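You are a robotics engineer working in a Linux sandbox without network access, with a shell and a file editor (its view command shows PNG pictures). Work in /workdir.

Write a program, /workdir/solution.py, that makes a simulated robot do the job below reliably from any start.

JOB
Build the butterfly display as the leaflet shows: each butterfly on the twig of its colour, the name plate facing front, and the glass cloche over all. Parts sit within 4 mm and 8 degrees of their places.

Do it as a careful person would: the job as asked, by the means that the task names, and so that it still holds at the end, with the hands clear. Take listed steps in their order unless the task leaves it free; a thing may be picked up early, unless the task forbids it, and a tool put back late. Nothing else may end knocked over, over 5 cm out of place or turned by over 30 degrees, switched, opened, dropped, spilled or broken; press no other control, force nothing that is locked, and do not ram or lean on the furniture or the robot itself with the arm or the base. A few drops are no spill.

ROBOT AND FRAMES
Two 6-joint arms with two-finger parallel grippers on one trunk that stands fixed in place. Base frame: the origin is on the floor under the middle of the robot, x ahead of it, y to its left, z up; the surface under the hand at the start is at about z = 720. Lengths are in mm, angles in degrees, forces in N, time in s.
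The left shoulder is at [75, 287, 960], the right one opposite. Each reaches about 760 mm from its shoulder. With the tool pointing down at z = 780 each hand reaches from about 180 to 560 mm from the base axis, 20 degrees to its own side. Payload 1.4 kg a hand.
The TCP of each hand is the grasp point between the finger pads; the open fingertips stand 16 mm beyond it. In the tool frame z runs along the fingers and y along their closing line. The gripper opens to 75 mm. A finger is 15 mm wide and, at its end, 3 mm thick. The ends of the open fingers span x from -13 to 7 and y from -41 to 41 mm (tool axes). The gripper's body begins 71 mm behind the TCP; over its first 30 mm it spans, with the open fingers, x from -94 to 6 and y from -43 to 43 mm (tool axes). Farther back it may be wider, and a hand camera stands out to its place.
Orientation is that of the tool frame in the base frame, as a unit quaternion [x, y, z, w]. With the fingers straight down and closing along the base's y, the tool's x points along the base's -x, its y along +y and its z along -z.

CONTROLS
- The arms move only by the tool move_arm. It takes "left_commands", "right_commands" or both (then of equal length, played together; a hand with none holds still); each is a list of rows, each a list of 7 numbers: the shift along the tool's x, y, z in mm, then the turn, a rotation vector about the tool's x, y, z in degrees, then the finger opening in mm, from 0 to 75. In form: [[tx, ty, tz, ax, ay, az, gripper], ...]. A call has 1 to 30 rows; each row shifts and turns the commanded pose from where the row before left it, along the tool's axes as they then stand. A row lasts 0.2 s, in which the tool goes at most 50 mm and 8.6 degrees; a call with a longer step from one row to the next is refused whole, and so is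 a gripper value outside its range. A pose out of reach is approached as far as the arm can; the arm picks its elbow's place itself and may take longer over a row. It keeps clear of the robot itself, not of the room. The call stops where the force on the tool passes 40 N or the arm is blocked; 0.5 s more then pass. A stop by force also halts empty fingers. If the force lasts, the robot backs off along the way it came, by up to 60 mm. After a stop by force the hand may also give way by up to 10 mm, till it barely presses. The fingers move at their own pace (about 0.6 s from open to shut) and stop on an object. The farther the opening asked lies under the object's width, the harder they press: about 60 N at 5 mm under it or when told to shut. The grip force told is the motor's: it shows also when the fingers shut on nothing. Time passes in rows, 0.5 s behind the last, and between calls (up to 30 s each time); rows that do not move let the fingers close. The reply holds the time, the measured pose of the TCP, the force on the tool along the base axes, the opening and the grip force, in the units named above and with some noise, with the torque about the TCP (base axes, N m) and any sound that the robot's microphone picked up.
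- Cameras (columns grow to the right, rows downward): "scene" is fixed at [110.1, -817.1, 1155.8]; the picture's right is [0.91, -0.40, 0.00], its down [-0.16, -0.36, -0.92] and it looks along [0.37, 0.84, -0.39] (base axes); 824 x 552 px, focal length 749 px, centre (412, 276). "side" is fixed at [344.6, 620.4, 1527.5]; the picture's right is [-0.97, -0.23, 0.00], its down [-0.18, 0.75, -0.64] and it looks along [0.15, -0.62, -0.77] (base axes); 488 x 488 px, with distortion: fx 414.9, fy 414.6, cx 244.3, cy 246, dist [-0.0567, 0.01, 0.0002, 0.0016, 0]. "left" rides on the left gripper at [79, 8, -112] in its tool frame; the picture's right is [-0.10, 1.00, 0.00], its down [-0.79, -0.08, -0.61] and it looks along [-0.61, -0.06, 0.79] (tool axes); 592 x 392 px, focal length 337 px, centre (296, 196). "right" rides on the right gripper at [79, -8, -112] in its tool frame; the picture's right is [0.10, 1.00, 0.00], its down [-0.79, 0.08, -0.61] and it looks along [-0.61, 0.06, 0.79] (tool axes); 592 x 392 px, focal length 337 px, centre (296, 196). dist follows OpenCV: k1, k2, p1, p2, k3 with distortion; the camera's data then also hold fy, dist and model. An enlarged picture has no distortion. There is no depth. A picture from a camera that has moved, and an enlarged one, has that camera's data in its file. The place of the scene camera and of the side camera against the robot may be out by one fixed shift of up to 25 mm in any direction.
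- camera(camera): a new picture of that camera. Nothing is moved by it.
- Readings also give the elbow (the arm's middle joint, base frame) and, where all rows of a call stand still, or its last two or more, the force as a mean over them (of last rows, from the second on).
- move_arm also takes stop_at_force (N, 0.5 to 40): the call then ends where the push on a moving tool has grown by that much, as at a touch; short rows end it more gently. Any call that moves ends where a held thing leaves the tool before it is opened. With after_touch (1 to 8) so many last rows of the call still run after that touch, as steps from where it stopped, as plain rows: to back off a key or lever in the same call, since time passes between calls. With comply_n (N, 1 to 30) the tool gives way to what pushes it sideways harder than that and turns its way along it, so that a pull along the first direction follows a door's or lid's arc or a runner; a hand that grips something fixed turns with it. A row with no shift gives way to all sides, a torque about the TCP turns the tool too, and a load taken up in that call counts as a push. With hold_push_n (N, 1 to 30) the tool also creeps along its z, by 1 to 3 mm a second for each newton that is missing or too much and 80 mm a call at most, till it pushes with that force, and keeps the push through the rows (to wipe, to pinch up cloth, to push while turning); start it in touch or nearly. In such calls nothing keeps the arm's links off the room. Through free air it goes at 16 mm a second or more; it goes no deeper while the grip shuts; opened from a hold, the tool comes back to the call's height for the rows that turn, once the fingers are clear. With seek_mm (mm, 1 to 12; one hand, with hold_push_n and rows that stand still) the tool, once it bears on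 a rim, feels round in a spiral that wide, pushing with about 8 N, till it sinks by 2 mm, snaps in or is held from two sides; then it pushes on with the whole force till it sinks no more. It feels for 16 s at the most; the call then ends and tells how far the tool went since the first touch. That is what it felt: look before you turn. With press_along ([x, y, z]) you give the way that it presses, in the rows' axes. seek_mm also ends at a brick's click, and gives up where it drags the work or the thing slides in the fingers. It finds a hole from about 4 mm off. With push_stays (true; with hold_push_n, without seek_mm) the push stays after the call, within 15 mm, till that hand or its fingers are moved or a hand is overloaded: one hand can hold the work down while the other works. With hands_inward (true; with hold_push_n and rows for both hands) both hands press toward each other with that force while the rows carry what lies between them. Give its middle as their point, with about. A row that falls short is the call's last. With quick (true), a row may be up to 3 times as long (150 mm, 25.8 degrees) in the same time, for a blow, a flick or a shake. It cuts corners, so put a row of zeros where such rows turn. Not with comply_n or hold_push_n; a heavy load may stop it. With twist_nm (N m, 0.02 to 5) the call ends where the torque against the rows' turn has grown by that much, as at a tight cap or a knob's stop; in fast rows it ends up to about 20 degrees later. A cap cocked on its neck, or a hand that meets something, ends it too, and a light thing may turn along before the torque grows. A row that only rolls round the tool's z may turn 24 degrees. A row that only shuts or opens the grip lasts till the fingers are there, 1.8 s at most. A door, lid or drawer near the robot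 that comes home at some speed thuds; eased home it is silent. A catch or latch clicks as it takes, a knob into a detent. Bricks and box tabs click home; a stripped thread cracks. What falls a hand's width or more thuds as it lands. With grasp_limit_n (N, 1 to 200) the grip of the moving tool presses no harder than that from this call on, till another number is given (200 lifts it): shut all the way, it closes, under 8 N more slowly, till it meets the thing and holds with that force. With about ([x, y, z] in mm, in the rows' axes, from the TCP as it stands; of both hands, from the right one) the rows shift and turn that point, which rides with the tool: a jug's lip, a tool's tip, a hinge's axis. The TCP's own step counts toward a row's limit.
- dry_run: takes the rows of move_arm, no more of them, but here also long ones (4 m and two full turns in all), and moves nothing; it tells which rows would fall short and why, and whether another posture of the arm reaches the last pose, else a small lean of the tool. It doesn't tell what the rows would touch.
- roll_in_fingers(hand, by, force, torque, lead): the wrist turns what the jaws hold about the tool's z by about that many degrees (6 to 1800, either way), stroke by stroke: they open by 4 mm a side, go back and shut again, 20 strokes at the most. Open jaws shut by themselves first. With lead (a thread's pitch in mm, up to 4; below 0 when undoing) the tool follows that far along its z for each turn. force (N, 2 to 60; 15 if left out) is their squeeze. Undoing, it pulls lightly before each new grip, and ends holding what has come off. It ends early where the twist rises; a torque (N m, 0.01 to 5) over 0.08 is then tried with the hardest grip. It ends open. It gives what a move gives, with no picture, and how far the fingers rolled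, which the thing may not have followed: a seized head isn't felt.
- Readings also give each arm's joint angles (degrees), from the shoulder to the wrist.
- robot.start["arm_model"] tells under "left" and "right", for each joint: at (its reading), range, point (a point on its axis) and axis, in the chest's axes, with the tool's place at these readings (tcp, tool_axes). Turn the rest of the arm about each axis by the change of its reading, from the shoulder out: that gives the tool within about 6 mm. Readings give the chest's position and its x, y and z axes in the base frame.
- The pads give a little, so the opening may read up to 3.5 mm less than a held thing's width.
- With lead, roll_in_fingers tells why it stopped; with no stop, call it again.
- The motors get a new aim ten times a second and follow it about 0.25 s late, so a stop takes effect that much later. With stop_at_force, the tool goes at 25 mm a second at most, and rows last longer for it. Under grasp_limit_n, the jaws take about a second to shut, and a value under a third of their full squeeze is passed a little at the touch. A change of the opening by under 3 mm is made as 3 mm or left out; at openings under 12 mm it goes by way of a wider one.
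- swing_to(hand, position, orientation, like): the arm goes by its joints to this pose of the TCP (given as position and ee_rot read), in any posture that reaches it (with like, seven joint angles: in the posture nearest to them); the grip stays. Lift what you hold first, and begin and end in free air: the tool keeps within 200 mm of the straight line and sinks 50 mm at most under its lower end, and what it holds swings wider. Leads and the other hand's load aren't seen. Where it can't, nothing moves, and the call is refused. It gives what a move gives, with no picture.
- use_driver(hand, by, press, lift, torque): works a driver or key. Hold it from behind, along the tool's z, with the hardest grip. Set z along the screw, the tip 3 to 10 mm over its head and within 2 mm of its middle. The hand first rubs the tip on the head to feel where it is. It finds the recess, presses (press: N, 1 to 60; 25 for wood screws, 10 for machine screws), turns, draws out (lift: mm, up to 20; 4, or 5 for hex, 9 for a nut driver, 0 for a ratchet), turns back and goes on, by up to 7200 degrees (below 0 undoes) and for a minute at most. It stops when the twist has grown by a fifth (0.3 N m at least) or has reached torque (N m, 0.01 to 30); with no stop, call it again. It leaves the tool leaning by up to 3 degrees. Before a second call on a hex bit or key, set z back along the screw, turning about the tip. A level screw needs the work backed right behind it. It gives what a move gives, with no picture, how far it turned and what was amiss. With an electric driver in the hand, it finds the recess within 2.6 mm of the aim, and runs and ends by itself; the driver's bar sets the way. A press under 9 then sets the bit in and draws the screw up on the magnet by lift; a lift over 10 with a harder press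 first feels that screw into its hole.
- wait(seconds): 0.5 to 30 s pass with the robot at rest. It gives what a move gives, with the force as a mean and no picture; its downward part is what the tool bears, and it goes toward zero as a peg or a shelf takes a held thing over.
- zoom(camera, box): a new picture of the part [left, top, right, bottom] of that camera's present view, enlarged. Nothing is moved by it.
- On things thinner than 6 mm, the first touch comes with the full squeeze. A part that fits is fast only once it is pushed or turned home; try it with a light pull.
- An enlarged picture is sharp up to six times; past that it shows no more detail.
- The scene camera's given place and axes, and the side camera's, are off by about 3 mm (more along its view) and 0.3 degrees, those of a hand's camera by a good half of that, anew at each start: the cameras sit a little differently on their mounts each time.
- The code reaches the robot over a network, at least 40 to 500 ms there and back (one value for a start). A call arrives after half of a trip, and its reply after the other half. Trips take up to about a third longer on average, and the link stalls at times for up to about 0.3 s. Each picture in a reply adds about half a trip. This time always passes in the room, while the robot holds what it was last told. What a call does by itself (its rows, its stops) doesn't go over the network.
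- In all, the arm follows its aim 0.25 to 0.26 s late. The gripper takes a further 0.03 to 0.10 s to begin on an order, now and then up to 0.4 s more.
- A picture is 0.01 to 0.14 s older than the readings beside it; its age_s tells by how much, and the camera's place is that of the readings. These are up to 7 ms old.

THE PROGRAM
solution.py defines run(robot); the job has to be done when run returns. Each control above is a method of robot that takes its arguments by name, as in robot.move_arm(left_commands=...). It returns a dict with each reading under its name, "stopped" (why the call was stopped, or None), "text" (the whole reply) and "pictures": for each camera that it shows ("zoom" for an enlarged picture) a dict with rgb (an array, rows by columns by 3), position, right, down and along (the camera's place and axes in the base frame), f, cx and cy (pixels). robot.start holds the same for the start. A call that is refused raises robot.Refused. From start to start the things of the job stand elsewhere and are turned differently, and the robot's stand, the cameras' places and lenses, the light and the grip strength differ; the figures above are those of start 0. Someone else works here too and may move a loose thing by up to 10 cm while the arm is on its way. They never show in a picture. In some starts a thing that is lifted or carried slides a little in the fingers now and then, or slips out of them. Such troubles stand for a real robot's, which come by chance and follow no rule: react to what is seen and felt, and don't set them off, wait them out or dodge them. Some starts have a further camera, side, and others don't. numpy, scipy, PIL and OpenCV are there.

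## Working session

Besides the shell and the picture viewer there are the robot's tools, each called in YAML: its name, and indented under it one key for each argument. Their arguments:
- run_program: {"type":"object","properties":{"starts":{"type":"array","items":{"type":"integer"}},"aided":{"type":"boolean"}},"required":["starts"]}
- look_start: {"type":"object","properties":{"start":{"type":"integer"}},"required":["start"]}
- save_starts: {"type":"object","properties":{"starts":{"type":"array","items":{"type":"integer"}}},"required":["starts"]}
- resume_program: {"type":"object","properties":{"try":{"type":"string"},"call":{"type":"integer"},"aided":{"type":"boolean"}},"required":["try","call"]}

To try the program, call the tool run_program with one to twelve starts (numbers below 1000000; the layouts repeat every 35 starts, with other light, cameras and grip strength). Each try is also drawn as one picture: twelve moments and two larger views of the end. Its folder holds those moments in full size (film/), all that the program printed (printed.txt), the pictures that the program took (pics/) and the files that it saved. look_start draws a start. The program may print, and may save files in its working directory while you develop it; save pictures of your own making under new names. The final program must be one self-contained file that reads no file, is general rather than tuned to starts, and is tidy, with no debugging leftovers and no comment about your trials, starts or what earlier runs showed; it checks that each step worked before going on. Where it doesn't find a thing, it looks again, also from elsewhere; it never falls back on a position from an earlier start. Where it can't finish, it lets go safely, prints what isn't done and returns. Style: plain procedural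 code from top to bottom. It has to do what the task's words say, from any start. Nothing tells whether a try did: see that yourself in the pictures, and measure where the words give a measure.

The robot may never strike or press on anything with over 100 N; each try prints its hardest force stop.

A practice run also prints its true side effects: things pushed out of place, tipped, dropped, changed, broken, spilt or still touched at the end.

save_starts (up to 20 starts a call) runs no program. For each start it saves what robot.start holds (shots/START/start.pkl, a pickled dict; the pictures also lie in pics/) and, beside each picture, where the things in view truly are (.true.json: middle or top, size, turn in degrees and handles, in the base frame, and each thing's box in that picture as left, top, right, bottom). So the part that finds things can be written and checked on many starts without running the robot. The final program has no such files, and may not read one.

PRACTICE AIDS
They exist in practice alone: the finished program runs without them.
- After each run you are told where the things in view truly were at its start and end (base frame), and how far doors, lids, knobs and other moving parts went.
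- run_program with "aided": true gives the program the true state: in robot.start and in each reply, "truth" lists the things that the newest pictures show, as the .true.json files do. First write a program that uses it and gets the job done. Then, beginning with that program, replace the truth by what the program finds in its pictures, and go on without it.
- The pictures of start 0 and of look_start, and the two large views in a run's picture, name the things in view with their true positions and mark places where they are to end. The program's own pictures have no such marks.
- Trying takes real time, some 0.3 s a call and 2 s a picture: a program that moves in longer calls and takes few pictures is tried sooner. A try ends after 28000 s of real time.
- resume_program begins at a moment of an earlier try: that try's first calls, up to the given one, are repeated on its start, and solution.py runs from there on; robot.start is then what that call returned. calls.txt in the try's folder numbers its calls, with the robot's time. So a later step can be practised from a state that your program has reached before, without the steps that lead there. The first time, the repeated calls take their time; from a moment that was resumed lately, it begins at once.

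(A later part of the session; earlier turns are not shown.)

```bash
cd /workdir && cat src/d_motion.py
```

```text
# ------------------------------------------------------------------ motion

REST = np.array([0.0, -8.0, 78.0, 70.0, 0.0, 0.0])
OPEN, ARMS_APART = 75.0, 30.0


def reading_of(reply, hand):
    return frame(Rotation.from_quat(reply[hand + "_ee_rot"]).as_matrix(), reply[hand + "_position"])


def camera_of(shot):
    return frame(np.array([shot["right"], shot["down"], shot["along"]]).T, shot["position"])


def new_arm(start, hand):
    reading, shot = reading_of(start, hand), start["pictures"][hand]
    lens = inv(reading) @ camera_of(shot)
    return dict(hand=hand, command=reading, joints=joints_for(hand, reading), play=0.0,
                offsets=np.zeros(6), lead=np.zeros(2), mount=shift(0, 0, -MOSS_HEIGHT), lens=lens, camera=lens,
                f=shot["f"], centre=np.array([shot["cx"], shot["cy"]]), balance=np.ones(3),
                size=np.array(shot["rgb"].shape[1::-1]), opening=OPEN, width=start[hand + "_width"],
                holds=None, held=None, drift=np.zeros(3), gripped=0.0, load=0.0,
                friction=np.zeros(6), aim=joints_for(hand, reading), watched=np.zeros(3))


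def other_arm(cell, arm):
    return cell["arms"][OTHER[arm["hand"]]]


def tool_of(arm):
    return true_tool(arm, arm["joints"])


def held_pose(arm):
    return tool_of(arm) @ arm["held"]


def command_for(arm, joints):
    """The pose to command so that the motors come to these angles against friction and load."""
    return links(arm["hand"], joints + arm["friction"] - give(arm, joints))[-1]


def set_aim(arm, joints):
    """Notes the angles that the motors are sent to, and to which side friction then holds them back."""
    friction = arm["friction"] + FRICTION_RATE * (joints - arm["aim"])
    arm.update(aim=joints, friction=np.clip(friction, -FRICTION_LAG, FRICTION_LAG))


def send(cell, arm, poses, speed=1.0, **options):
    """Commands a run of poses in the robot's frame; tells whether the call was stopped."""
    rows = []
    for pose in poses:
        step = inv(arm["command"]) @ pose
        count = int(max(norm(step[:3, 3]) / 48, norm(turn_of(step)) / 8.3) / speed) + 1
        for index in range(count):
            row = inv(between(np.eye(4), step, index / count)) @ between(np.eye(4), step, (index + 1) / count)
            rows.append([*map(float, row[:3, 3]), *map(float, turn_of(row)), float(arm["opening"])])
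        arm["command"] = pose
    fell_short = False
    for first in range(0, len(rows), 30):
        reply = cell["robot"].move_arm(**{arm["hand"] + "_commands": rows[first:first + 30]}, **options)
        for hand, each in cell["arms"].items():
            joints = joints_for(hand, reading_of(reply, hand))
            play = np.clip(each["play"] + each["joints"][0] - joints[0], -FIRST_JOINT_PLAY, FIRST_JOINT_PLAY)
            each.update(joints=joints, play=play, width=reply[hand + "_width"])
        fell_short = fell_short or "out of reach" in reply["text"]
        if reply["stopped"]:
            break
    lag = inv(command_for(arm, arm["joints"])) @ arm["command"]
    if reply["stopped"] or (fell_short and (norm(lag[:3, 3]) > 10 or norm(turn_of(lag)) > 2)):
        arm.update(command=command_for(arm, arm["joints"]), aim=arm["joints"])
    return bool(reply["stopped"])


def set_fingers(cell, arm, opening, **options):
    arm["opening"] = opening
    send(cell, arm, [arm["command"]] * 2, **options)


def drive(cell, arm, joints, speed):
    """Sends the motors straight to these angles and lets the arm come to rest."""
    if not joint_room(joints) > -3:
        raise Trouble("a pose is out of the %s arm's reach" % arm["hand"])
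    set_aim(arm, joints)
    send(cell, arm, [command_for(arm, joints)] * 3, speed)


def nudge(cell, arm, pose, share=1.0, speed=0.3):
    """Moves straight by a share of the way from where the tool is to a pose."""
    drive(cell, arm, arm["aim"] + share * (motor_joints(arm, pose) - arm["joints"]), speed)


def miss_of(arm, pose):
    """The way that the tool, or the foot of a part that it holds, has to go to a pose, and the angle."""
    tool, foot = tool_of(arm), arm["held"][:3, 3] if arm["holds"] else np.zeros(3)
    return apply(pose, foot) - apply(tool, foot), norm(turn_of(inv(tool) @ pose))


def approach(cell, arm, pose, share=1.0, speed=0.17):
    """Nudges the tool toward a pose; a turn too small for the wrist to make is left out."""
    way, angle = miss_of(arm, pose)
    nudge(cell, arm, pose if angle > 0.8 else shift(way) @ tool_of(arm), share, speed)


def settle(cell, arm, pose, within=0.8, tries=5):
    """Nudges the tool until the readings put it at a pose."""
    for index in range(tries):
        way, angle = miss_of(arm, pose)
        if norm(way) < within and angle < within + 0.5:
            break
        approach(cell, arm, pose, 1.0 if index == 0 else 0.8)


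def sheet(corner, across, up, spacing=14):
    """Points over a parallelogram."""
    u, v = (np.linspace(0, 1, int(norm(np.array(side)) / spacing) + 2) for side in (across, up))
    return (np.array(corner) + u[:, None, None] * np.array(across) + v[:, None] * np.array(up)).reshape(-1, 3)


BEAM = np.r_[sheet((160, -485, 825), (0, 970, 0), (0, 0, 70)), sheet((100, -485, 895), (0, 970, 0), (60, 0, 0))]
LEAFLET = sheet((172, -200, TABLE), (0, 800, 0), (120, 0, 280), 20)


def obstacles(cell, arm, without=(), other_at=None):
    """Points on all that this arm must not touch, highest first; each with a margin.

    The other arm counts as standing at the joint angles other_at, if they are given.
    """
    groups = [(apply(arm["mount"], BEAM), 12), (LEAFLET, 8)]
    for name, pose in cell["poses"].items():
        if name not in without:
            groups.append((apply(pose, SHAPES[name]["cloud"]), 4 if name == "cloche" else 0))
    if "cloche" not in cell["poses"] and not any(each["holds"] == "cloche" for each in cell["arms"].values()):
        groups.append((sheet((-60, 180, 178), (230, 0, 0), (0, 340, 0)), 4))
    if other_at is not None:
        groups += [(apply(pose, piece["skin"][:, :3]), ARMS_APART)
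                   for piece, pose in carried_pieces(other_arm(cell, arm), other_at)]
    cloud = np.concatenate([np.c_[points, np.full(len(points), margin)] for points, margin in groups])
    return cloud[np.argsort(-cloud[:, 2])].T.copy()


def carried_pieces(arm, joints):
    pieces = arm_pieces(arm, joints, max(arm["width"], arm["opening"]))
    if arm["holds"]:
        pieces.append((SHAPES[arm["holds"]]["hull"], true_tool(arm, joints) @ arm["held"]))
    return pieces


def floor_under(points):
    on_tray = (np.abs(points[..., 0] + 16) < 152) & (np.abs(points[..., 1] - 3) < 439)
    return np.where(on_tray, TRAY - 0.5, TABLE)


def clearance(pieces, cloud, enough, floor=True):
    """The least gap between (piece, pose) pairs and a cloud or the floor, up to enough."""
    least = enough
    for piece, pose in pieces:
        corners = apply(pose, piece["corners"])
        low, high = corners.min(axis=0) - enough - ARMS_APART, corners.max(axis=0) + enough + ARMS_APART
        if floor:
            least = min(least, (corners[:, 2] - floor_under(corners)).min())
        near = cloud[:, np.searchsorted(-cloud[2], -high[2]):np.searchsorted(-cloud[2], -low[2])]
        near = near[:, (near[0] > low[0]) & (near[0] < high[0]) & (near[1] > low[1]) & (near[1] < high[1])]
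        if near.size:
            local = (near[:3].T - pose[:3, 3]) @ pose[:3, :3]
            least = min(least, -(depth_in(piece, local) + near[3]).max())
    return least


def leg(arm, start, end, spacing):
    """Joint angles from start to end, so that no part of the hand moves farther between two."""
    count = int(np.abs(end - start) @ (8, 7, 6, 4, 3, 2) / spacing) + 2
    return np.linspace(start, end, count)


def route(arm, goal, cloud):
    """Corners of a way in joint angles that stays clear, lifted as far as it has to be."""
    start = arm["joints"]
    gaps = [clearance(carried_pieces(arm, joints), cloud, 14) - 1 for joints in (start, goal)]

    def is_clear(corners):
        for begin, end in zip(corners, corners[1:]):
            for joints in leg(arm, begin, end, 14):
                ramps = [gap + 0.02 * (np.abs(joints - near) @ (8, 7, 6, 4, 3, 2))
                         for gap, near in zip(gaps, (start, goal))]
                if joint_room(joints) < -2 or clearance(carried_pieces(arm, joints), cloud, 14) < min(13, *ramps):
                    return False
        return True

    def lifted(joints, lift):
        return np.clip(joints + lift * np.array([0, -1, 0, 0.3, 0, 0]), JOINT_LOW + 1, JOINT_HIGH - 1)

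    lifts = sorted(itertools.product((0, 6, 12, 20, 30), repeat=2), key=sum)
    ways = [[lifted(start, first), lifted(goal, last)] for first, last in lifts]
    ways += [[first, REST, last] for first, last in ways]
    ways += [[first, (first + last) / 2 + RANDOM.normal(size=6) * 18, last] for first, last in ways[:25] * 6]
    for way in ways:
        corners = [start] + [joints for joints in way if np.abs(joints - start).max() > 0
                             and np.abs(joints - goal).max() > 0] + [goal]
        if is_clear(corners):
            return corners
    return None


def stand_back(cell, arm):
    """Takes an empty hand to its resting place, if there is a way."""
    if not arm["holds"] and np.abs(arm["joints"] - REST).max() > 5:
        corners = route(arm, REST, obstacles(cell, arm, other_at=other_arm(cell, arm)["joints"]))
        if corners is not None:
            follow(cell, arm, corners)


def try_travel(cell, arm, goal):
    """Takes the arm to these joint angles, if there is a way; the other arm makes room."""
    if joint_room(goal) < -2:
        return False
    other = other_arm(cell, arm)
    cloud = obstacles(cell, arm, other_at=other["joints"])
    crowded = clearance(carried_pieces(arm, goal), cloud[:, cloud[3] == ARMS_APART], 30, False) < 30
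    corners = None if crowded and not other["holds"] else route(arm, goal, cloud)
    if corners is None and not other["holds"]:
        stand_back(cell, other)
        corners = route(arm, goal, obstacles(cell, arm, other_at=other["joints"]))
    if corners is not None:
        follow(cell, arm, corners)
    return corners is not None


def travel(cell, arm, goal):
    if not try_travel(cell, arm, goal):
        raise Trouble("there is no clear way for the %s arm" % arm["hand"])


def follow(cell, arm, corners):
    poses, speed = [], 0.5 if arm["load"] else 0.95
    for begin, end in zip(corners, corners[1:]):
        fine = links(arm["hand"], np.linspace(begin, end, 40))[-1]
        steps = inv(fine[:-1]) @ fine[1:]
        rows = np.cumsum(np.r_[0, np.maximum(norm(steps[:, :3, 3]) / 48, norm(turn_of(steps)) / 8.3)]) / speed
        count = int(rows[-1] * 1.03) + 1
        marks = np.r_[0.4, np.arange(1, count + 1) - 0.4, count, count] / count
        shares = np.interp(np.sort(marks) * rows[-1], rows, np.linspace(0, 1, 40))
        set_aim(arm, end)
        poses += list(command_for(arm, begin + shares[:, None] * (end - begin)))
    if send(cell, arm, poses[:-1]):
        raise Trouble("the %s arm was stopped on its way" % arm["hand"])
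```

```bash
cd /workdir && cat src/e_looking.py
```

```text
# ----------------------------------------------------------------- looking

def photograph(cell, arm, point, radius):
    """A picture by this hand's camera, enlarged to a ball round a point."""
    local = apply(inv(tool_of(arm) @ arm["camera"]), point)
    half = np.clip(radius * arm["f"] / max(local[2], 1) / arm["size"][1], 1 / 12, 0.5) * arm["size"]
    middle = np.clip(arm["centre"] + arm["f"] * local[:2] / max(local[2], 1), half, arm["size"] - half)
    reply = cell["robot"].zoom(camera=arm["hand"], box=[*map(float, middle - half), *map(float, middle + half)])
    shot = reply["pictures"]["zoom"]
    joints = joints_for(arm["hand"], camera_of(shot) @ inv(arm["lens"]))
    fingers = [(piece, inv(arm["camera"]) @ place) for piece, place in hand_pieces(arm["width"])[:8]]
    other = other_arm(cell, arm)
    picture = picture_from(shot, true_tool(arm, joints) @ arm["camera"], point, arm["balance"], fingers,
                           arm_pieces(other, other["joints"], other["width"]))
    return dict(picture, joints=joints, play=arm["play"])


def standing_pieces(cell, without=()):
    """The pieces of all things at rest that can hide something."""
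    return [piece for name, pose in cell["poses"].items() if name not in without
            for piece in placed_pieces(name, pose)]


def viewpoints(arm, point, distances, pitches):
    """Reachable joint angles that show a point beyond the fingertips, with the camera's places."""
    yaw, pitch, distance = (grid.ravel() for grid in
                            np.meshgrid(np.arange(-120, 121, 12.0), pitches, distances))
    tools = pointing(yaw, pitch)
    cameras = tools @ arm["camera"]
    eyes = point - distance[:, None] * (cameras[:, :3, :3] @ unit(np.array([0, -0.3, 1])))
    tools[:, :3, 3] = eyes - cameras[:, :3, 3]
    joints = rough_joints(arm, tools)
    reachable = joint_room(joints) > 4
    return joints[reachable], eyes[reachable]


def go_to_best(cell, arm, joints, costs, gap=25):
    """Travels to the cheapest of these postures that is clear; tells whether there was one."""
    other = other_arm(cell, arm)
    cloud = obstacles(cell, arm, other_at=other["joints"] if other["holds"] else REST)
    clear = (goal for goal in joints[np.argsort(costs)] if clearance(carried_pieces(arm, goal), cloud, gap) >= gap)
    return any(try_travel(cell, arm, goal) for goal in itertools.islice(clear, 8))


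def look_at(cell, arm, point, radius, count, distances, side=np.zeros(3)):
    """Pictures of a ball round a point, from directions that differ well and lie toward a side."""
    pictures, other = [], other_arm(cell, arm)
    if norm(tool_of(other)[:2, 3] - point[:2]) < 300:
        stand_back(cell, other)
    joints, eyes = viewpoints(arm, point, distances, (-8, 4, 14, 24, 34))
    blind = hidden(point, eyes, [(piece, pose) for piece, pose in standing_pieces(cell)
                                 if depth_in(piece, apply(inv(pose), [point]))[0] < -3])
    for _ in range(count):
        costs = (np.abs(joints - arm["joints"]).max(axis=1) / 8 + norm(eyes - point) / 12 + 25 * blind
                 - 70 * np.minimum(unit(eyes - point) @ side, 0.6))
        for picture in pictures:
            apart = np.degrees(np.arccos(np.clip(unit(eyes - point) @ unit(picture["pose"][:3, 3] - point), -1, 1)))
            costs += np.maximum(40 - apart, 0) ** 2 / 20
        if not go_to_best(cell, arm, joints, costs):
            raise Trouble("the %s hand finds no place to look from" % arm["hand"])
        pictures.append(photograph(cell, arm, point, radius))
    return pictures


def blobs(picture, colour, least):
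    """Rays to the patches of a colour, largest first, with their areas in square radians."""
    mask = (colour_map(picture, colour, 1) > 127).astype(np.uint8)
    _, _, stats, middles = cv2.connectedComponentsWithStats(mask)
    areas = stats[1:, cv2.CC_STAT_AREA] / picture["f"] ** 2
    order = [index for index in np.argsort(-areas) if areas[index] > least]
    return rays(picture, middles[1:][order]), areas[order]


def sight_base(picture, guess, doubt):
    """The base's pose in one picture, with the weights of its six values; None if unsure."""
    for _ in range(3):
        pose = search([picture], "base", [guess], doubt, [])[0]
        turns = fit_edges([picture], "base", pose, (20, 10), reaches=(5, 4, 3, 2))["pose"] @ spin(2, np.arange(0, 360, 1.5))
        pose = turns[colour_scores([picture], [SPOTS["base"]], turns, 2).argmax()]
        fit = fit_edges([picture], "base", pose, (20, 10), reaches=(4, 3, 2.5, 1.5, 1, 0.7), slack=(0.4, 0.04))
        if fit["support"] > 0.72:
            return fit["pose"], np.linalg.cholesky(inv(inv(fit["information"])[:6, :6])).T
    return None


def find_base(cell):
    """Looks over the table for the moss and makes the base's frame the table frame."""
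    for point, hand in itertools.product(((490, -50, 0), (430, 100, 0), (520, -200, 0)), HANDS[::-1]):
        arm, point = cell["arms"][hand], np.array(point, float)
        joints, eyes = viewpoints(arm, point, (360, 390), (4, 16))
        travel(cell, arm, joints[np.abs(joints - REST).max(axis=1).argmin()])
        picture = photograph(cell, arm, point, 190)
        eye = picture["pose"][:3, 3]
        for ray in blobs(picture, "moss", 0.01)[0][:3]:
            middle = eye - ray * eye[2] / ray[2]
            sighting = sight_base(photograph(cell, arm, middle, 100), shift(middle), (12, 2))
            if sighting:
                base = shift(sighting[0][:2, 3].tolist() + [0]) @ spin(2, heading(sighting[0][:, 0]))
                for each in cell["arms"].values():
                    each["mount"] = inv(base) @ each["mount"]
                cell["poses"].update(base=np.eye(4), tray=np.eye(4))
                return
        travel(cell, arm, REST)
    raise Trouble("the base was not found")


def fit_arm(arm, start, sightings, pictures):
    """Fits an arm's mounting, joint offsets, camera and lead to sightings of the base and of its fingertips."""
    shoulder, middle, tips = shift(SHOULDER[arm["hand"]]), SHAPES["base"]["middle"], SHAPES["fingertips"]["middle"]
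    joints, play, seen, weights = map(np.array, zip(*sightings))
    views = [dict(picture, pose=arm["lens"], fingers=[], other_arm=[]) for picture in pictures]
    fingers = fit_edges(views, "fingertips", np.eye(4), (4, 0.01), reaches=FAR + (0.6, 0.6), slack=(0.05, 0.01))
    tips_seen = apply(inv(arm["lens"]) @ fingers["pose"], tips)
    tip_weights = (fingers["support"] > 0.4) / np.array([0.3, 0.3, 0.7])
    doubts = np.r_[np.repeat([25, 2, 1.5, 2.5, 1.5, 0.2], 3), 4, 4]

    def tuned(values):
        return dict(mount=start @ shoulder @ twist(values[:6]) @ inv(shoulder), offsets=values[6:12],
                    camera=arm["lens"] @ twist(values[12:18]), lead=values[18:] + values[9:11] * (4.2, -1.5))

    def residuals(values):
        trial = dict(arm, play=play, **tuned(values))
        bases = true_tool(trial, joints) @ trial["camera"] @ seen
        errors = np.c_[bases[:, :3, :3] @ middle + bases[:, :3, 3] - middle, turn_of(bases)]
        return np.r_[(weights @ errors[..., None]).ravel(), values / doubts,
                     (apply(inv(trial["camera"]), tips) - tips_seen) * tip_weights]

    arm.update(tuned(least_squares(residuals, np.zeros(20), 7, 2.5)))


def calibrate(cell, arm):
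    """Learns an arm's errors and its camera's colour cast from pictures of the base in ten postures.

    Tells whether the base stayed in sight.
    """
    start, sightings, pictures, greens, misses = arm["mount"], [], [], [], 0
    while len(sightings) < 10:
        if misses > 3 or len(pictures) > 20:
            return False
        early = len(sightings) < 2
        joints, eyes = viewpoints(arm, np.zeros(3), (330, 400) if early else (250, 320, 400), (-8, 4, 16, 28, 38))
        tips = true_tool(arm, joints)[:, 2, 3]
        costs = np.abs(joints - arm["joints"]).max(axis=1) / 8 + 1000 * (tips < (150 if early else 100))
        if pictures:
            costs -= np.min([norm((joints - each["joints"]) * (2, 1, 1, 1, 1, 0.5)) for each in pictures], axis=0)
        any(go_to_best(cell, arm, joints, costs, gap) for gap in ((50, 35, 25) if early else (25,)))
        picture = photograph(cell, arm, np.zeros(3), 130 if early else 95)
        sighting = sight_base(picture, np.eye(4), (15, 2) if len(sightings) < 3 else (5, 1))
        pictures.append(picture)
        misses = 0 if sighting else misses + 1
        if sighting:
            sightings.append((picture["joints"], picture["play"], inv(picture["pose"]) @ sighting[0], sighting[1]))
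            fit_arm(arm, start, sightings, pictures)
            moss = project(picture, apply(sighting[0], ring(55, 0)))
            greens.append(np.exp(np.median(sample(picture["log"], moss[None])[0], axis=0)) - DIMMEST)
    arm["balance"] = arm["balance"] * MOSS_RGB / np.median(greens, axis=0)
    stand_back(cell, arm)
    return True
```

```bash
cd /workdir && cat src/f_finding.py
```

```text
# ----------------------------------------------------------------- finding

BUTTERFLIES = [colour + " butterfly" for colour in (*LOWER_SLEEVES, *UPPER_SLEEVES)]
KEY_COLOURS = {"lower branch": ("green", "blue", "orange"), "upper branch": ("purple", "teal", "pink"),
               "toadstool": ("red",), "snail": ("shell",), "fir cone": ("scales",), "name plate": ("gold",),
               **{name: (name.split()[0], "brown") for name in BUTTERFLIES}}
LEFT_PLACES = [(60, 180), (-130, 190), (-140, 380), (-40, 480)]
RIGHT_PLACES = [(-110, -30), (0, -170), (-50, -330)]
ALL_PLACES = [(x, y) for x in (-150, 50) for y in range(-400, 501, 180)]
LIKELY, SURE = 0.38, 0.55
STANDING, SLIDING, TIGHT = (3, 3, 1, 0.1, 0.1, 0.1), (6, 6, 0.1, 0.01, 0.01, 3), (0.3, 0.04)
FRONT, PIVOT, KNOB = np.array([-1.0, 0.0, 0.0]), (0, 0, 9), (0, 0, 201)
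HOLDERS = {"name plate": shift([(-140, 0, -31)]),
           **dict.fromkeys(BUTTERFLIES, shift([(*at, -31.4) for at in RACK_HOLES]))}
ATTITUDES = frame(Rotation.random(900, 0).as_matrix())
UPRIGHTS = spin(2, np.arange(0, 360, 10.0))
SWEEP = shift(sheet((-120, -120, 0), (240, 0, 0), (0, 240, 0), 6))
STABLE_TILTS = {"fir cone": (0, 90), "snail": (0, 90), "toadstool": (0, 76, 156)}


def attitudes_of(name):
    """Sets of attitudes in which a part may lie."""
    if name in STABLE_TILTS:
        return [turns @ spin(1, tilt) for tilt in STABLE_TILTS[name]
                for turns in np.split(UPRIGHTS, 3 if tilt == 90 else 1)]
    return [UPRIGHTS, ATTITUDES]


def plausibility(name, pose):
    """Below 1 for a pose in which a part would not rest by itself."""
    unsteady = min(abs(tilt_of(pose) - tilt) for tilt in STABLE_TILTS.get(name, [tilt_of(pose)]))
    return np.interp(unsteady, (15, 35), (1, 0.75))


def middle_of(name, pose):
    return apply(pose, SHAPES[name]["middle"])


def focus_of(name, pose, margin):
    """The middle and the radius of the ball that a close picture of a part has to show."""
    if name == "cloche":
        return apply(pose, KNOB), 27 + margin
    return middle_of(name, pose), SHAPES[name]["radius"] + margin


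def in_sight(picture, points, blockers=()):
    seen = inside(picture, project(picture, points))
    seen[seen] = ~unseen(picture, points[seen], blockers)
    return seen


def height_over_floor(name, poses):
    corners = SHAPES[name]["hull"]["corners"] @ np.swapaxes(poses[..., :3, :3], -1, -2) + poses[..., None, :3, 3]
    return (corners[..., 2] - floor_under(corners)).min(axis=-1)


def is_free(point, known):
    """Whether a point lies clear of the known things."""
    return all(norm(apply(pose, SHAPES[name]["cloud"]) - point).min() > 6
               for name, pose in known.items() if name != "tray")


def glimpses(pictures, colour, size, known):
    """Points at which patches of a colour, about size mm across, line up in the pictures."""
    heights, lines = np.arange(-42, 150, 2.0), []
    alike = [(pose @ piece["middle"])[:3] for name, place in known.items()
             for piece, pose in placed_pieces(name, place) if piece["colour"] == colour]
    for picture in pictures:
        eye = picture["pose"][:3, 3]
        for ray, area in zip(*blobs(picture, colour, (0.3 * size / eye[2]) ** 2)):
            explained = any(norm(np.cross(point - eye, ray)) < 7 for point in alike)
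            if ray[2] < -0.3 and area < (2 * size / eye[2]) ** 2 and not explained:
                lines.append(eye + np.outer((heights - eye[2]) / ray[2], ray))
    if not lines:
        return []
    points = np.concatenate(lines[:300])
    agreed, count = np.zeros(len(points)), np.full(len(points), 1.0)
    for picture in pictures:
        pixels, seen = project(picture, points)[None], in_sight(picture, points)
        blur = int(0.25 * size * picture["f"] / picture["pose"][2, 3])
        near, wide = (likeness(picture, colour, pixels, each)[0] for each in (blur, 6 * blur + 3))
        agreed, count = agreed + seen * (near - wide), count + seen
    scores = (agreed / count * (np.abs(points[:, 0] + 10) < 280) * (np.abs(points[:, 1]) < 650)
              * ((points[:, 2] < 45) | (norm(points[:, :2]) < 110)))
    chosen = []
    for index in np.argsort(-scores)[:1500]:
        point = points[index]
        if scores[index] > 0.1 and len(chosen) < 6 and all(norm(point - each) > size for each in chosen):
            if is_free(point, known):
                chosen.append(point)
    return chosen


def wing_colour(pictures, name, pose, spot_sets):
    """The colour that most of a butterfly's wing spots show, if any shows clearly."""
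    wings = [spots[(colours == name.split()[0]) & (spots[:, 6] > 0)] for spots, colours in spot_sets]
    votes = {colour: colour_scores(pictures, [(spots, np.full(len(spots), colour)) for spots in wings],
                                   pose[None], 0.5)[0] for colour in (*LOWER_SLEEVES, *UPPER_SLEEVES)}
    return max(votes, key=votes.get) if max(votes.values()) > 0.3 else None


def rating_of(name, fit, blockers):
    """From 0 to 1, how well the pictures bear out a fitted part's outline and each of its colours."""
    pictures, pose = fit["pictures"], fit["pose"]
    spot_sets = [spots_in_sight(picture, name, pose, blockers) for picture in pictures]
    shares = [(max(agreed[0], 0) + 3) / (seen[0] + 5)
              for colour, (agreed, seen) in colour_tallies(pictures, spot_sets, pose[None], 0.5).items()
              if colour not in FAINT] or [0.6]
    rating = np.sqrt(np.exp(np.mean(np.log(shares))) * fit["support"])
    if name in BUTTERFLIES and pose[2, 3] < 10:
        rating *= {name.split()[0]: 1, None: 0.75}.get(wing_colour(pictures, name, pose, spot_sets), 0.4)
    return rating


def match(cell, pictures, name, pose, doubt, slack=(0.9, 0.15)):
    """Fits a part near a pose to the pictures; gives its pose and a rating from 0 to 1."""
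    blockers = standing_pieces(cell, [name])
    starts = [pose, search(pictures, name, [pose], doubt, blockers)[0]]
    if name == "snail" and len(pictures) > 1:
        starts += [*pose @ UPRIGHTS[6::6], *starts[1] @ UPRIGHTS[3::6]]
    fits = [fit_edges(pictures, name, start, doubt, blockers, slack=slack) for start in starts]
    return max(((fit["pose"], rating_of(name, fit, blockers)) for fit in fits), key=lambda guess: guess[1])


def note_move(cell, name, change):
    """Notes that a thing has moved, and with it all that is seated on it."""
    cell["poses"][name] = change @ cell["poses"][name]
    for part in cell["done"]:
        if SEATS[part][0] == name and part in cell["poses"]:
            note_move(cell, part, change)


def host_fit(pictures, host, pose, blockers, reaches=NEAR):
    """Fits the cameras to a host that stands at a pose; a branch may have turned and tipped in its socket."""
    return fit_edges(pictures, host, pose, (0.1, 2 if host in STANDS else 0.3), blockers, reaches,
                     (reaches[0] / 2, 0.15))


def host_starts(picture, host, pose, blockers):
    """The poses from which a host is sought, each with its reaches and a handicap; the likeliest first."""
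    yield pose, NEAR, 0
    by_colour = search([picture], host, [pose], (6, 0.1), blockers)[0]
    handicap = 0.03 + 0.006 * norm(middle_of(host, by_colour) - middle_of(host, pose))
    yield by_colour, NEAR, handicap
    if host in STANDS:
        turns = np.r_[np.outer((0, -4, 4, -8, 8), UP), ring(4, 0, sides=6)]
        for start, extra in ((pose, 0), (by_colour, handicap)):
            pivot = apply(start, PIVOT)
            upright = moved(start, np.r_[0, 0, 0, turn_of(swing(start[:3, 2], UP))], pivot)
            for turned in moved(upright, np.c_[0 * turns, turns], pivot):
                yield turned, NEAR, 0.04 + extra
    yield pose, FAR, 0.2


def registered(cell, pictures, host, blockers=()):
    """The pictures with their cameras placed by a host that they show; None if they do not show it.

    A picture in which the host should be seen, but is not, is marked as adrift.
    """
    known, blockers = cell["poses"][host], standing_pieces(cell, [host]) + list(blockers)
    enough, fits = 0.35 if host == "base" else 0.5, []
    for picture in pictures:
        best = dict(support=enough, pose=known, pictures=[picture])
        for start, reaches, handicap in host_starts(picture, host, known, blockers):
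            fit = host_fit([picture], host, start, blockers, reaches)
            best = max(best, dict(fit, support=fit["support"] - handicap), key=lambda each: each["support"])
            if best["support"] > 0.72 or not fit["sought"][0]:
                break
        fits.append(best)
    if all(each["support"] == enough for each in fits):
        return None
    joint = []
    for pose in (each["pose"] for each in fits if each["support"] > enough):
        views = [dict(each["pictures"][0], pose=shift(middle_of(host, pose) - middle_of(host, each["pose"]))
                      @ each["pictures"][0]["pose"]) for each in fits]
        joint.append(host_fit(views, host, pose, blockers))
    fit = max(joint, key=lambda each: each["support"])
    if host in STANDS:
        note_move(cell, host, shift(apply(known, PIVOT) - apply(fit["pose"], PIVOT)) @ fit["pose"] @ inv(known))
    return [dict(view, pose=cell["poses"][host] @ inv(fit["pose"]) @ view["pose"], adrift=adrift)
            for view, adrift in zip(fit["pictures"], fit["found"] < 0.8 * enough * (fit["sought"] - 10))]


def follow_leads(cell, pictures, name, leads):
    """The poses that (point, seed poses) leads come to, with their ratings, best first."""
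    found = []
    for point, seeds in leads:
        views = [picture for picture in pictures if in_sight(picture, point[None])[0]]
        views = sorted(views, key=lambda view: norm(view["pose"][:3, 3] - point))[:4]
        if name in STABLE_TILTS and views and norm(point[:2]) > 110:
            way = unit(sum(unit(view["pose"][:3, 3] - point) for view in views))
            seeds = np.r_[seeds, shift(np.outer(-height_over_floor(name, seeds), way / way[2])) @ seeds]
        heights = height_over_floor(name, seeds)
        seeds = seeds[(heights > -8) & ((heights < 20) | (norm(point[:2]) < 110))]
        if len(seeds) and views:
            doubt = (2, 8) if len(seeds) > 1 else (1, 2)
            found.append((*search(views, name, seeds, doubt, rounds=5, count=160), views))
    found = sorted(found, key=lambda guess: -guess[1])[:5]
    found = [match(cell, views, name, pose, (2, 6)) for pose, _, views in found]
    return sorted(((pose, rating * plausibility(name, pose)) for pose, rating in found), key=lambda guess: -guess[1])


def guesses(cell, pictures, name):
    """Poses that a part may have anywhere in these pictures, with their ratings, best first."""
    if name == "cloche":
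        return [cloche_guess(cell, pictures)]
    found = follow_leads(cell, pictures, name, [(middle_of(name, pose), pose[None]) for pose in HOLDERS.get(name, ())])
    known = {other: pose for other, pose in cell["poses"].items() if other not in (name, "cloche")}
    for colour in KEY_COLOURS[name]:
        if found and found[0][1] > 0.68:
            break
        corners = np.concatenate([piece["corners"] for piece in SHAPES[name]["pieces"] if piece["colour"] == colour])
        key, size = (corners.min(axis=0) + corners.max(axis=0)) / 2, min(np.ptp(corners, axis=0).max(), 25)
        leads = [(point, shift(point) @ turns @ shift(-key))
                 for point in glimpses(pictures, colour, size, known) for turns in attitudes_of(name)]
        found += [guess for guess in follow_leads(cell, pictures, name, leads)
                  if is_free(middle_of(name, guess[0]), known)]
        found.sort(key=lambda guess: -guess[1])
    return found


def cloche_guess(cell, pictures):
    """The pose of the cloche upright on the tray, found by its rim, and its rating."""
    places = shift(sheet((-150, 100, TRAY), (330, 0, 0), (0, 430, 0), 4))
    scores = colour_scores(pictures, [SPOTS["cloche"]] * len(pictures), places, 3)
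    pose, _ = search(pictures, "cloche", places[np.argsort(-scores)[:25]], (2, 2, 0.5, 0, 0, 0))
    return match(cell, pictures, "cloche", pose, STANDING)


def nearer_arm(cell, point):
    return min(cell["arms"].values(), key=lambda arm: norm(apply(arm["mount"], SHOULDER[arm["hand"]]) - point))


def survey(cell, places, count, side=np.zeros(3), arm=None):
    """Wide pictures of these places on the table, by this arm or else by the nearer one."""
    pictures = []
    for place in places:
        point = np.r_[place, -20.0]
        pictures += look_at(cell, arm or nearer_arm(cell, point), point, 150, count, (340, 400), side)
    return pictures


def follow_base(cell, pictures):
    """Notes where the base stands, if the pictures show that it has been moved; tells whether they show it."""
    known = cell["poses"]["base"]
    places = {name: inv(known) @ cell["poses"][name] for name in cell["done"]}

    def fit_from(start):
        blockers = [piece for name, place in places.items() for piece in placed_pieces(name, start @ place)]
        return fit_edges(pictures, "base", start, SLIDING, blockers, FAR)

    def best_of(poses):
        scores = sum(colour_scores(pictures, [SPOTS[name]] * len(pictures), poses @ place, 2)
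                     for name, place in dict(places, base=np.eye(4)).items())
        return poses[scores.argmax()]

    fit = fit_from(known)
    if fit["support"] < 0.6:
        fit = fit_from(best_of(SWEEP @ known))
        fit = fit_from(best_of(fit["pose"] @ spin(2, np.arange(-60, 60, 1.5))))
    change = inv(known) @ fit["pose"]
    if fit["support"] > 0.6 and (norm(change[:2, 3]) > 2.5 or abs(turn_of(change)[2]) > 1.5):
        note_move(cell, "base", fit["pose"] @ inv(known))
    return fit["support"] > 0.6


def seek_base(cell):
    """Looks for the base with a free hand, round where it was last seen."""
    arm = next(arm for arm in cell["arms"].values() if not arm["holds"])
    follow_base(cell, look_at(cell, arm, cell["poses"]["base"][:3, 3], 190, 3, (380, 420, 460)))


def survey_tray(cell, arm, places, side=np.zeros(3)):
    """Pictures of places on the tray; where the base stood off its place, the arm's frame is set by the tray."""
    pictures = survey(cell, places, 2, side, arm)
    swept = search(pictures, "tray", SWEEP @ spin(2, heading(arm["mount"][:, 0])), (4, 4, 0, 0, 0, 2))[0]
    fits = [fit_edges(pictures, "tray", start, SLIDING, reaches=FAR)
            for start in (np.eye(4), inv(cell["poses"]["base"]), swept)]
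    best = max(fits, key=lambda fit: fit["support"])
    if best["support"] < fits[0]["support"] + 0.15 or norm(best["pose"][:2, 3]) < 8:
        return pictures
    arm["mount"] = inv(best["pose"]) @ arm["mount"]
    cell["poses"]["base"] = inv(best["pose"])
    return survey(cell, places, 2, side, arm)


def take_stock(cell):
    """Looks over the tray and notes where each part lies, or seems to."""
    pictures = survey_tray(cell, cell["arms"]["left"], LEFT_PLACES)
    pose, rating = cloche_guess(cell, pictures)
    if rating > SURE - 0.1:
        cell["poses"]["cloche"] = pose
    pictures += survey_tray(cell, cell["arms"]["right"], RIGHT_PLACES, FRONT)
    for name in sorted(KEY_COLOURS, key=lambda name: name in RINGS):
        for pose, rating in guesses(cell, pictures, name)[:1]:
            if rating > LIKELY:
                cell["poses"][name] = pose


def inspect(cell, name, pose):
    """Looks closely at a place where a part should be; tells whether it is there."""
    (point, radius), host = focus_of(name, pose, 25), SEATS[name][0]
    near = host in cell["poses"] and norm(seat_of(cell, name)[:3, 3] - pose[:3, 3]) < 15
    arm, side = nearer_arm(cell, point), pose[:3, :3] @ FRONT * (name in HOLDERS and not near)
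    if name == "cloche" and not near:
        pictures = look_at(cell, arm, pose[:3, 3], 105, 3, (300, 350, 400, 450))
    else:
        pictures = look_at(cell, arm, point, radius, 2 + (name in RINGS), (200, 250, 320),
                           -side if side[2] < -0.4 else side)
    if near:
        pictures = registered(cell, pictures, host, placed_pieces(name, pose)) or pictures
    pose, rating = match(cell, pictures, name, pose, STANDING if name == "cloche" else (2, 5))
    if rating * plausibility(name, pose) < (SURE if near else 0.72):
        pose, rating = max([(pose, rating * plausibility(name, pose))] + guesses(cell, pictures, name),
                           key=lambda guess: guess[1])
    if name in RINGS and tilt_of(pose) < 22 and not near:
        pose = moved(pose, np.r_[0, 0, 0, turn_of(swing(pose[:3, 2], UP))], middle_of(name, pose))
    sure = rating > SURE - 0.1 * (name == "cloche")
    if sure:
        cell["poses"][name] = pose
    return sure


def locate(cell, name):
    """Makes sure where a part lies: where it was last seen, else round there, else anywhere."""
    if name in cell["poses"]:
        last = cell["poses"][name] if name == "cloche" else cell["poses"].pop(name)
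        cell["hints"][name] = middle_of(name, last)[:2]
        if inspect(cell, name, last):
            return
    hint = cell["hints"].get(name, (-40, -250 if name in HOLDERS else 300))
    for place in [hint] + sorted(ALL_PLACES, key=lambda place: norm(np.subtract(place, hint))):
        for pose, rating in guesses(cell, survey(cell, [place], 3), name)[:2]:
            if rating > LIKELY and inspect(cell, name, pose):
                return
    raise Trouble("it was not found")
```

```bash
cd /workdir && cat src/g_planning.py
```

```text
# ---------------------------------------------------------------- planning

def grips_for(*holds):
    """Ways to hold a part, from (point, width, fingertips' reach past it, cost, headings, pitches)."""
    rows = np.array([(*point, width, bite, cost + abs(pitch) / 15, yaw, pitch)
                     for point, width, bite, cost, headings, pitches in holds
                     for yaw in headings for pitch in pitches], float)
    width, bite, cost, yaw, pitch = rows[:, 3:].T
    return dict(tools=shift(rows[:, :3]) @ pointing(yaw, pitch) @ shift(np.outer(bite - 16, UP)),
                widths=width, costs=cost)


def sleeve_holds(sleeves):
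    return [((*polar(radius, angle), top - 5), 12.2, 3, 6 * (radius > 0), range(0, 360, 15), range(-135, 136, 15))
            for radius, angle, top in sleeves.values()]


AROUND, LEANS, FINE_LEANS = range(0, 360, 10), range(-130, 131, 10), range(-130, 131, 5)
GRIPS = {
    "fir cone": grips_for(((0, 0, 23), 20.6, 5, 0, AROUND, LEANS),
                          ((0, 0, 17), 20, 4, 3, AROUND, [*range(-150, -89, 5), *range(90, 151, 5)])),
    "toadstool": grips_for(((0, 0, 33), 25, 5, 0, AROUND, LEANS),
                           ((0, 0, 17), 12.5, 3, 0, AROUND, [*range(-170, -89, 10), *range(90, 181, 10)])),
    "snail": grips_for(((0, 0, 20), 22, 6, 0, AROUND, LEANS), ((0, 0, 20), 22, 4, 3, AROUND, LEANS)),
    "name plate": grips_for(((0, 0, 22), 5, 5, 0, (90, -90), FINE_LEANS),
                            ((0, 0, 20), 56, -1, 8, (0, 180), FINE_LEANS),
                            ((0, 0, 20), 56, -4, 9, (0, 180), FINE_LEANS)),
    "lower branch": grips_for(((0, 0, 52), 27, 8, 0, AROUND, LEANS), *sleeve_holds(LOWER_SLEEVES)),
    "upper branch": grips_for(((0, 0, 47), 19, 5, 2, AROUND, LEANS), *sleeve_holds(UPPER_SLEEVES)),
    "cloche": grips_for(((0, 0, 202), 26, 7, 0, AROUND, range(-90, 91, 5))),
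    **dict.fromkeys(BUTTERFLIES, grips_for(*[
        ((0, 0, height), 12, bite, cost + extra, headings, FINE_LEANS)
        for height, bite, cost in ((17, 2, 0), (18.5, 2, 1), (18, 0, 2))
        for headings, extra in (((90, -90), 0), ((79, 101, -79, -101), 1.5), ((0, 12, -12, 180, 168, -168), 6))])),
}
# what each part sits on, where on that, and how deep it goes in
SEATS = {
    **{name: ("base", shift(*at, -8.7), 8.7) for name, at in RINGS.items()},
    "name plate": ("base", shift(SLOT_X, 0, -9), 9),
    "lower branch": ("base", shift(TRUNK_X, 0, -13.3), 13.3),
    "upper branch": ("lower branch", shift(0, 0, 50.2), 13.8),
    **{colour + " butterfly": (host, shift(*polar(radius, angle), top - 12), 12)
       for host, sleeves in (("lower branch", LOWER_SLEEVES), ("upper branch", UPPER_SLEEVES))
       for colour, (radius, angle, top) in sleeves.items()},
    "cloche": ("base", shift(0, 0, -8.3), 7),
}
ROUND = (*RINGS, "cloche")
LYING_TILT = {"lower branch": 35, "upper branch": 0, "fir cone": 90, "snail": 90, "toadstool": 76}
# the holders on the tray that take each part, and the steps in degrees in which it fits them
SOCKETS = {"name plate": (HOLDERS["name plate"], 180),
           **dict.fromkeys(STANDS, (shift([(*at, -32) for at in STANDS.values()]), 90)),
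           **{name: (HOLDERS[name], 20) for name in BUTTERFLIES}}
HAND_CORNERS = np.concatenate([apply(place, piece["corners"]) for piece, place in hand_pieces(30)])
BACK_OFF, LIFT, CLOCHE_LIFT, SPARE_OPENING = 45.0, 35.0, 200.0, 14.0
TIGHTEST, NEVER = -2.5, -999.0


def seat_of(cell, name):
    host, place, _ = SEATS[name]
    return cell["poses"][host] @ place


def true_seat(cell, name):
    """A part's seat with each branch in the middle of its play."""
    host, place, _ = SEATS[name]
    return (true_seat(cell, host) if host in STANDS else cell["poses"][host]) @ place


def holder_of(cell, name):
    return next((arm for arm in cell["arms"].values() if arm["holds"] == name), None)


def reach_merits(cell, name, pose, tools):
    """For each hand and grip, 0 or less: how far the joints stay from their limits at this pose."""
    tools = pose @ tools
    above = np.flatnonzero((tools[:, 2, :3] @ HAND_CORNERS.T).min(axis=1) + tools[:, 2, 3] > TABLE)
    lift = shift(0, 0, CLOCHE_LIFT if name == "cloche" else LIFT)
    stages = np.array([tools[above], tools[above] @ shift(0, 0, -BACK_OFF), lift @ tools[above]])
    merits = np.full((2, len(tools)), NEVER)
    for side, hand in enumerate(HANDS):
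        room = joint_room(rough_joints(cell["arms"][hand], stages)).min(axis=0)
        merits[side, above] = np.where(room > 1, np.minimum(room, 12) - 12, NEVER)
    return merits


def fits_hand(name, tool, width):
    """Whether the shut hand touches a part only with its pads."""
    own = apply(inv(tool), SHAPES[name]["cloud"])
    return all(depth_in(piece, own - place[:3, 3]).max() < -0.1 for piece, place in hand_pieces(width + 2))


def gap_at(arm, tool, width, cloud):
    """The least gap round the shut hand at a pose, and round the open hand on its way there."""
    gap = 6.0
    for back, spare in ((0, 0), (0, SPARE_OPENING), (BACK_OFF / 3, SPARE_OPENING), (BACK_OFF, SPARE_OPENING)):
        if gap > TIGHTEST:
            joints = motor_joints(arm, tool @ shift(0, 0, -back))
            if joint_room(joints) < 0:
                return NEVER
            pieces = arm_pieces(arm, joints, width + spare)
            gap = min(gap, clearance(pieces if spare else pieces[:8], cloud, 6))
    return gap


def rocked(pose, yaws, tilts, yaw_cost):
    """A butterfly's pose turned on its pin and tipped toward the robot, each with its cost."""
    return [(shift(pose[:3, 3]) @ shift(0, 0, 10) @ spin(1, -tilt) @ shift(0, 0, -10) @ frame(pose[:3, :3])
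             @ spin(2, yaw), yaw_cost * abs(yaw) + 1.5 * tilt) for yaw in yaws for tilt in tilts]


def starts_for(name, pose):
    """The poses that the grip may be aimed at, each with its cost."""
    return rocked(pose, (0,), (0, 4), 0) if name in BUTTERFLIES and tilt_of(pose) < 15 else [(pose, 0)]


def ends_for(name, seat):
    """The poses in which a part may go into its seat, each with its cost."""
    if name in BUTTERFLIES:
        return rocked(seat, (0, -3, 3), (0, 2), 1.2)
    return [(pose, 0) for pose in (seat @ UPRIGHTS if name in ROUND else [seat])]


def free_spots(cloud, radius):
    """Up to eight points of the tray, well apart, with more than this radius free round them."""
    spots, found = sheet((-150, -420, 0), (270, 0, 0), (0, 840, 0), 15), []
    free = cKDTree(cloud[:2, (cloud[2] < 100) & (cloud[2] > TRAY + 1)].T).query(spots[:, :2])[0]
    while len(found) < 8 and free.max() > radius:
        found.append(spots[free.argmax()])
        free[norm(spots - found[-1]) < 90] = 0
    return found


def stopovers(cell, name, pose, cloud):
    """Where a part can be set down to be gripped anew: free holders and free places on the tray."""
    others = np.array([middle_of(other, place)[:2] for other, place in cell["poses"].items() if other != name])
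    holders, step = SOCKETS.get(name, ((), 360))
    found = [place @ spin(2, yaw) for place in holders if norm(others - place[:2, 3]).min() > 40
             for yaw in range(0, 360, step)]
    attitudes = [frame(pose[:3, :3])] if name not in HOLDERS or tilt_of(pose) > 45 else []
    attitudes += [spin(1, LYING_TILT[name])] if name in LYING_TILT else []
    for spot in free_spots(cloud, SHAPES[name]["radius"] + 3):
        for attitude, yaw in itertools.product(attitudes, range(0, 360, 20)):
            placed = shift(spot) @ spin(2, yaw) @ attitude @ shift(-SHAPES[name]["middle"])
            found.append(shift(0, 0, -height_over_floor(name, placed)) @ placed)
    return [(pose, 0) for pose in found]


def best_chain(merits, stages):
    """The best (from pose, to pose, grip) moves through stages of poses, with their merit."""
    totals, choices = np.zeros(len(stages[0])), []
    for here, there in zip(stages, stages[1:]):
        held = totals[:, None] + merits[here]
        placed = held.max(axis=0) + merits[there]
        grips, totals = placed.argmax(axis=1), placed.max(axis=1)
        choices.append((here, there, held[:, grips].argmax(axis=0), grips))
    index, chain = totals.argmax(), []
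    for here, there, origins, grips in choices[::-1]:
        chain.insert(0, (here[origins[index]], there[index], grips[index]))
        index = origins[index]
    return totals.max(), chain


def plan(cell, name, regrip=False):
    """The next move of a part: into its seat, or to a stopover if no one grip will do."""
    cloud, holder = obstacles(cell, cell["arms"]["left"], [name]), holder_of(cell, name)
    tools, widths, costs = (GRIPS[name][key] for key in ("tools", "widths", "costs"))
    if holder:
        tools, widths, costs = np.r_[[inv(holder["held"])], tools], np.r_[holder["width"], widths], np.r_[0, costs]
    now = held_pose(holder) if holder else cell["poses"][name]
    poses, merits, checked = [], np.zeros((0, 2 * len(tools)), np.float32), set()

    def add(options):
        nonlocal merits
        poses.extend(pose for pose, _ in options)
        rows = [(reach_merits(cell, name, pose, tools) - cost - costs / 2).ravel() for pose, cost in options]
        merits = np.vstack([merits, *rows], dtype=np.float32)
        return np.arange(len(poses) - len(options), len(poses))

    def check(row, column):
        side, grip = divmod(column, len(tools))
        checked.add((row, column))
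        if not (holder and grip == 0) and not fits_hand(name, tools[grip], widths[grip]):
            merits[:, [grip, grip + len(tools)]] = NEVER
            return False
        gap = gap_at(cell["arms"][HANDS[side]], poses[row] @ tools[grip], widths[grip], cloud)
        merits[row, column] += 1 - 0.4 * (6 - gap) ** 2 + 8 * min(gap, 0) if gap > TIGHTEST else NEVER
        return gap > TIGHTEST

    def solve(stages):
        for effort in range(2500):
            merit, chain = best_chain(merits, stages)
            fresh = [(row, grip) for *rows, grip in chain for row in rows if (row, grip) not in checked]
            if merit < NEVER / 2 or not fresh:
                return merit - 20 * len(chain), chain
            if all(check(row, grip) for row, grip in fresh):
                for row, grip in fresh:
                    merits[row, grip] += effort / 100
        return NEVER, []

    starts, ends = add(starts_for(name, now)), add(ends_for(name, seat_of(cell, name)))
    if holder:
        column = HANDS.index(holder["hand"]) * len(tools)
        merits[:, len(tools) - column] = merits[starts] = NEVER
        merits[0, column] = 0
        checked.add((0, column))
    merit, chain = (NEVER, []) if regrip else solve([starts, ends])
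    if merit < -55 and not (merit > NEVER / 2 and (holder or name in HOLDERS)):
        stops = add(stopovers(cell, name, now, cloud))
        if holder:
            merits[stops, len(tools) - column] = NEVER
        for count in (1, 2):
            if len(stops) and merit < -55 - 45 * (count - 1):
                merit, chain = max((merit, chain), solve([starts] + [stops] * count + [ends]))
        if holder and len(stops) and merit < NEVER / 2:
            merit, chain = solve([starts, stops])
    if merit < NEVER / 2:
        raise Trouble("no grip reaches both the part and its seat")
    start, end, column = chain[0]
    side, grip = divmod(column, len(tools))
    return dict(hand=HANDS[side], tool=tools[grip], width=widths[grip], start=poses[start], end=poses[end],
                final=end in ends, merit=merit)
```

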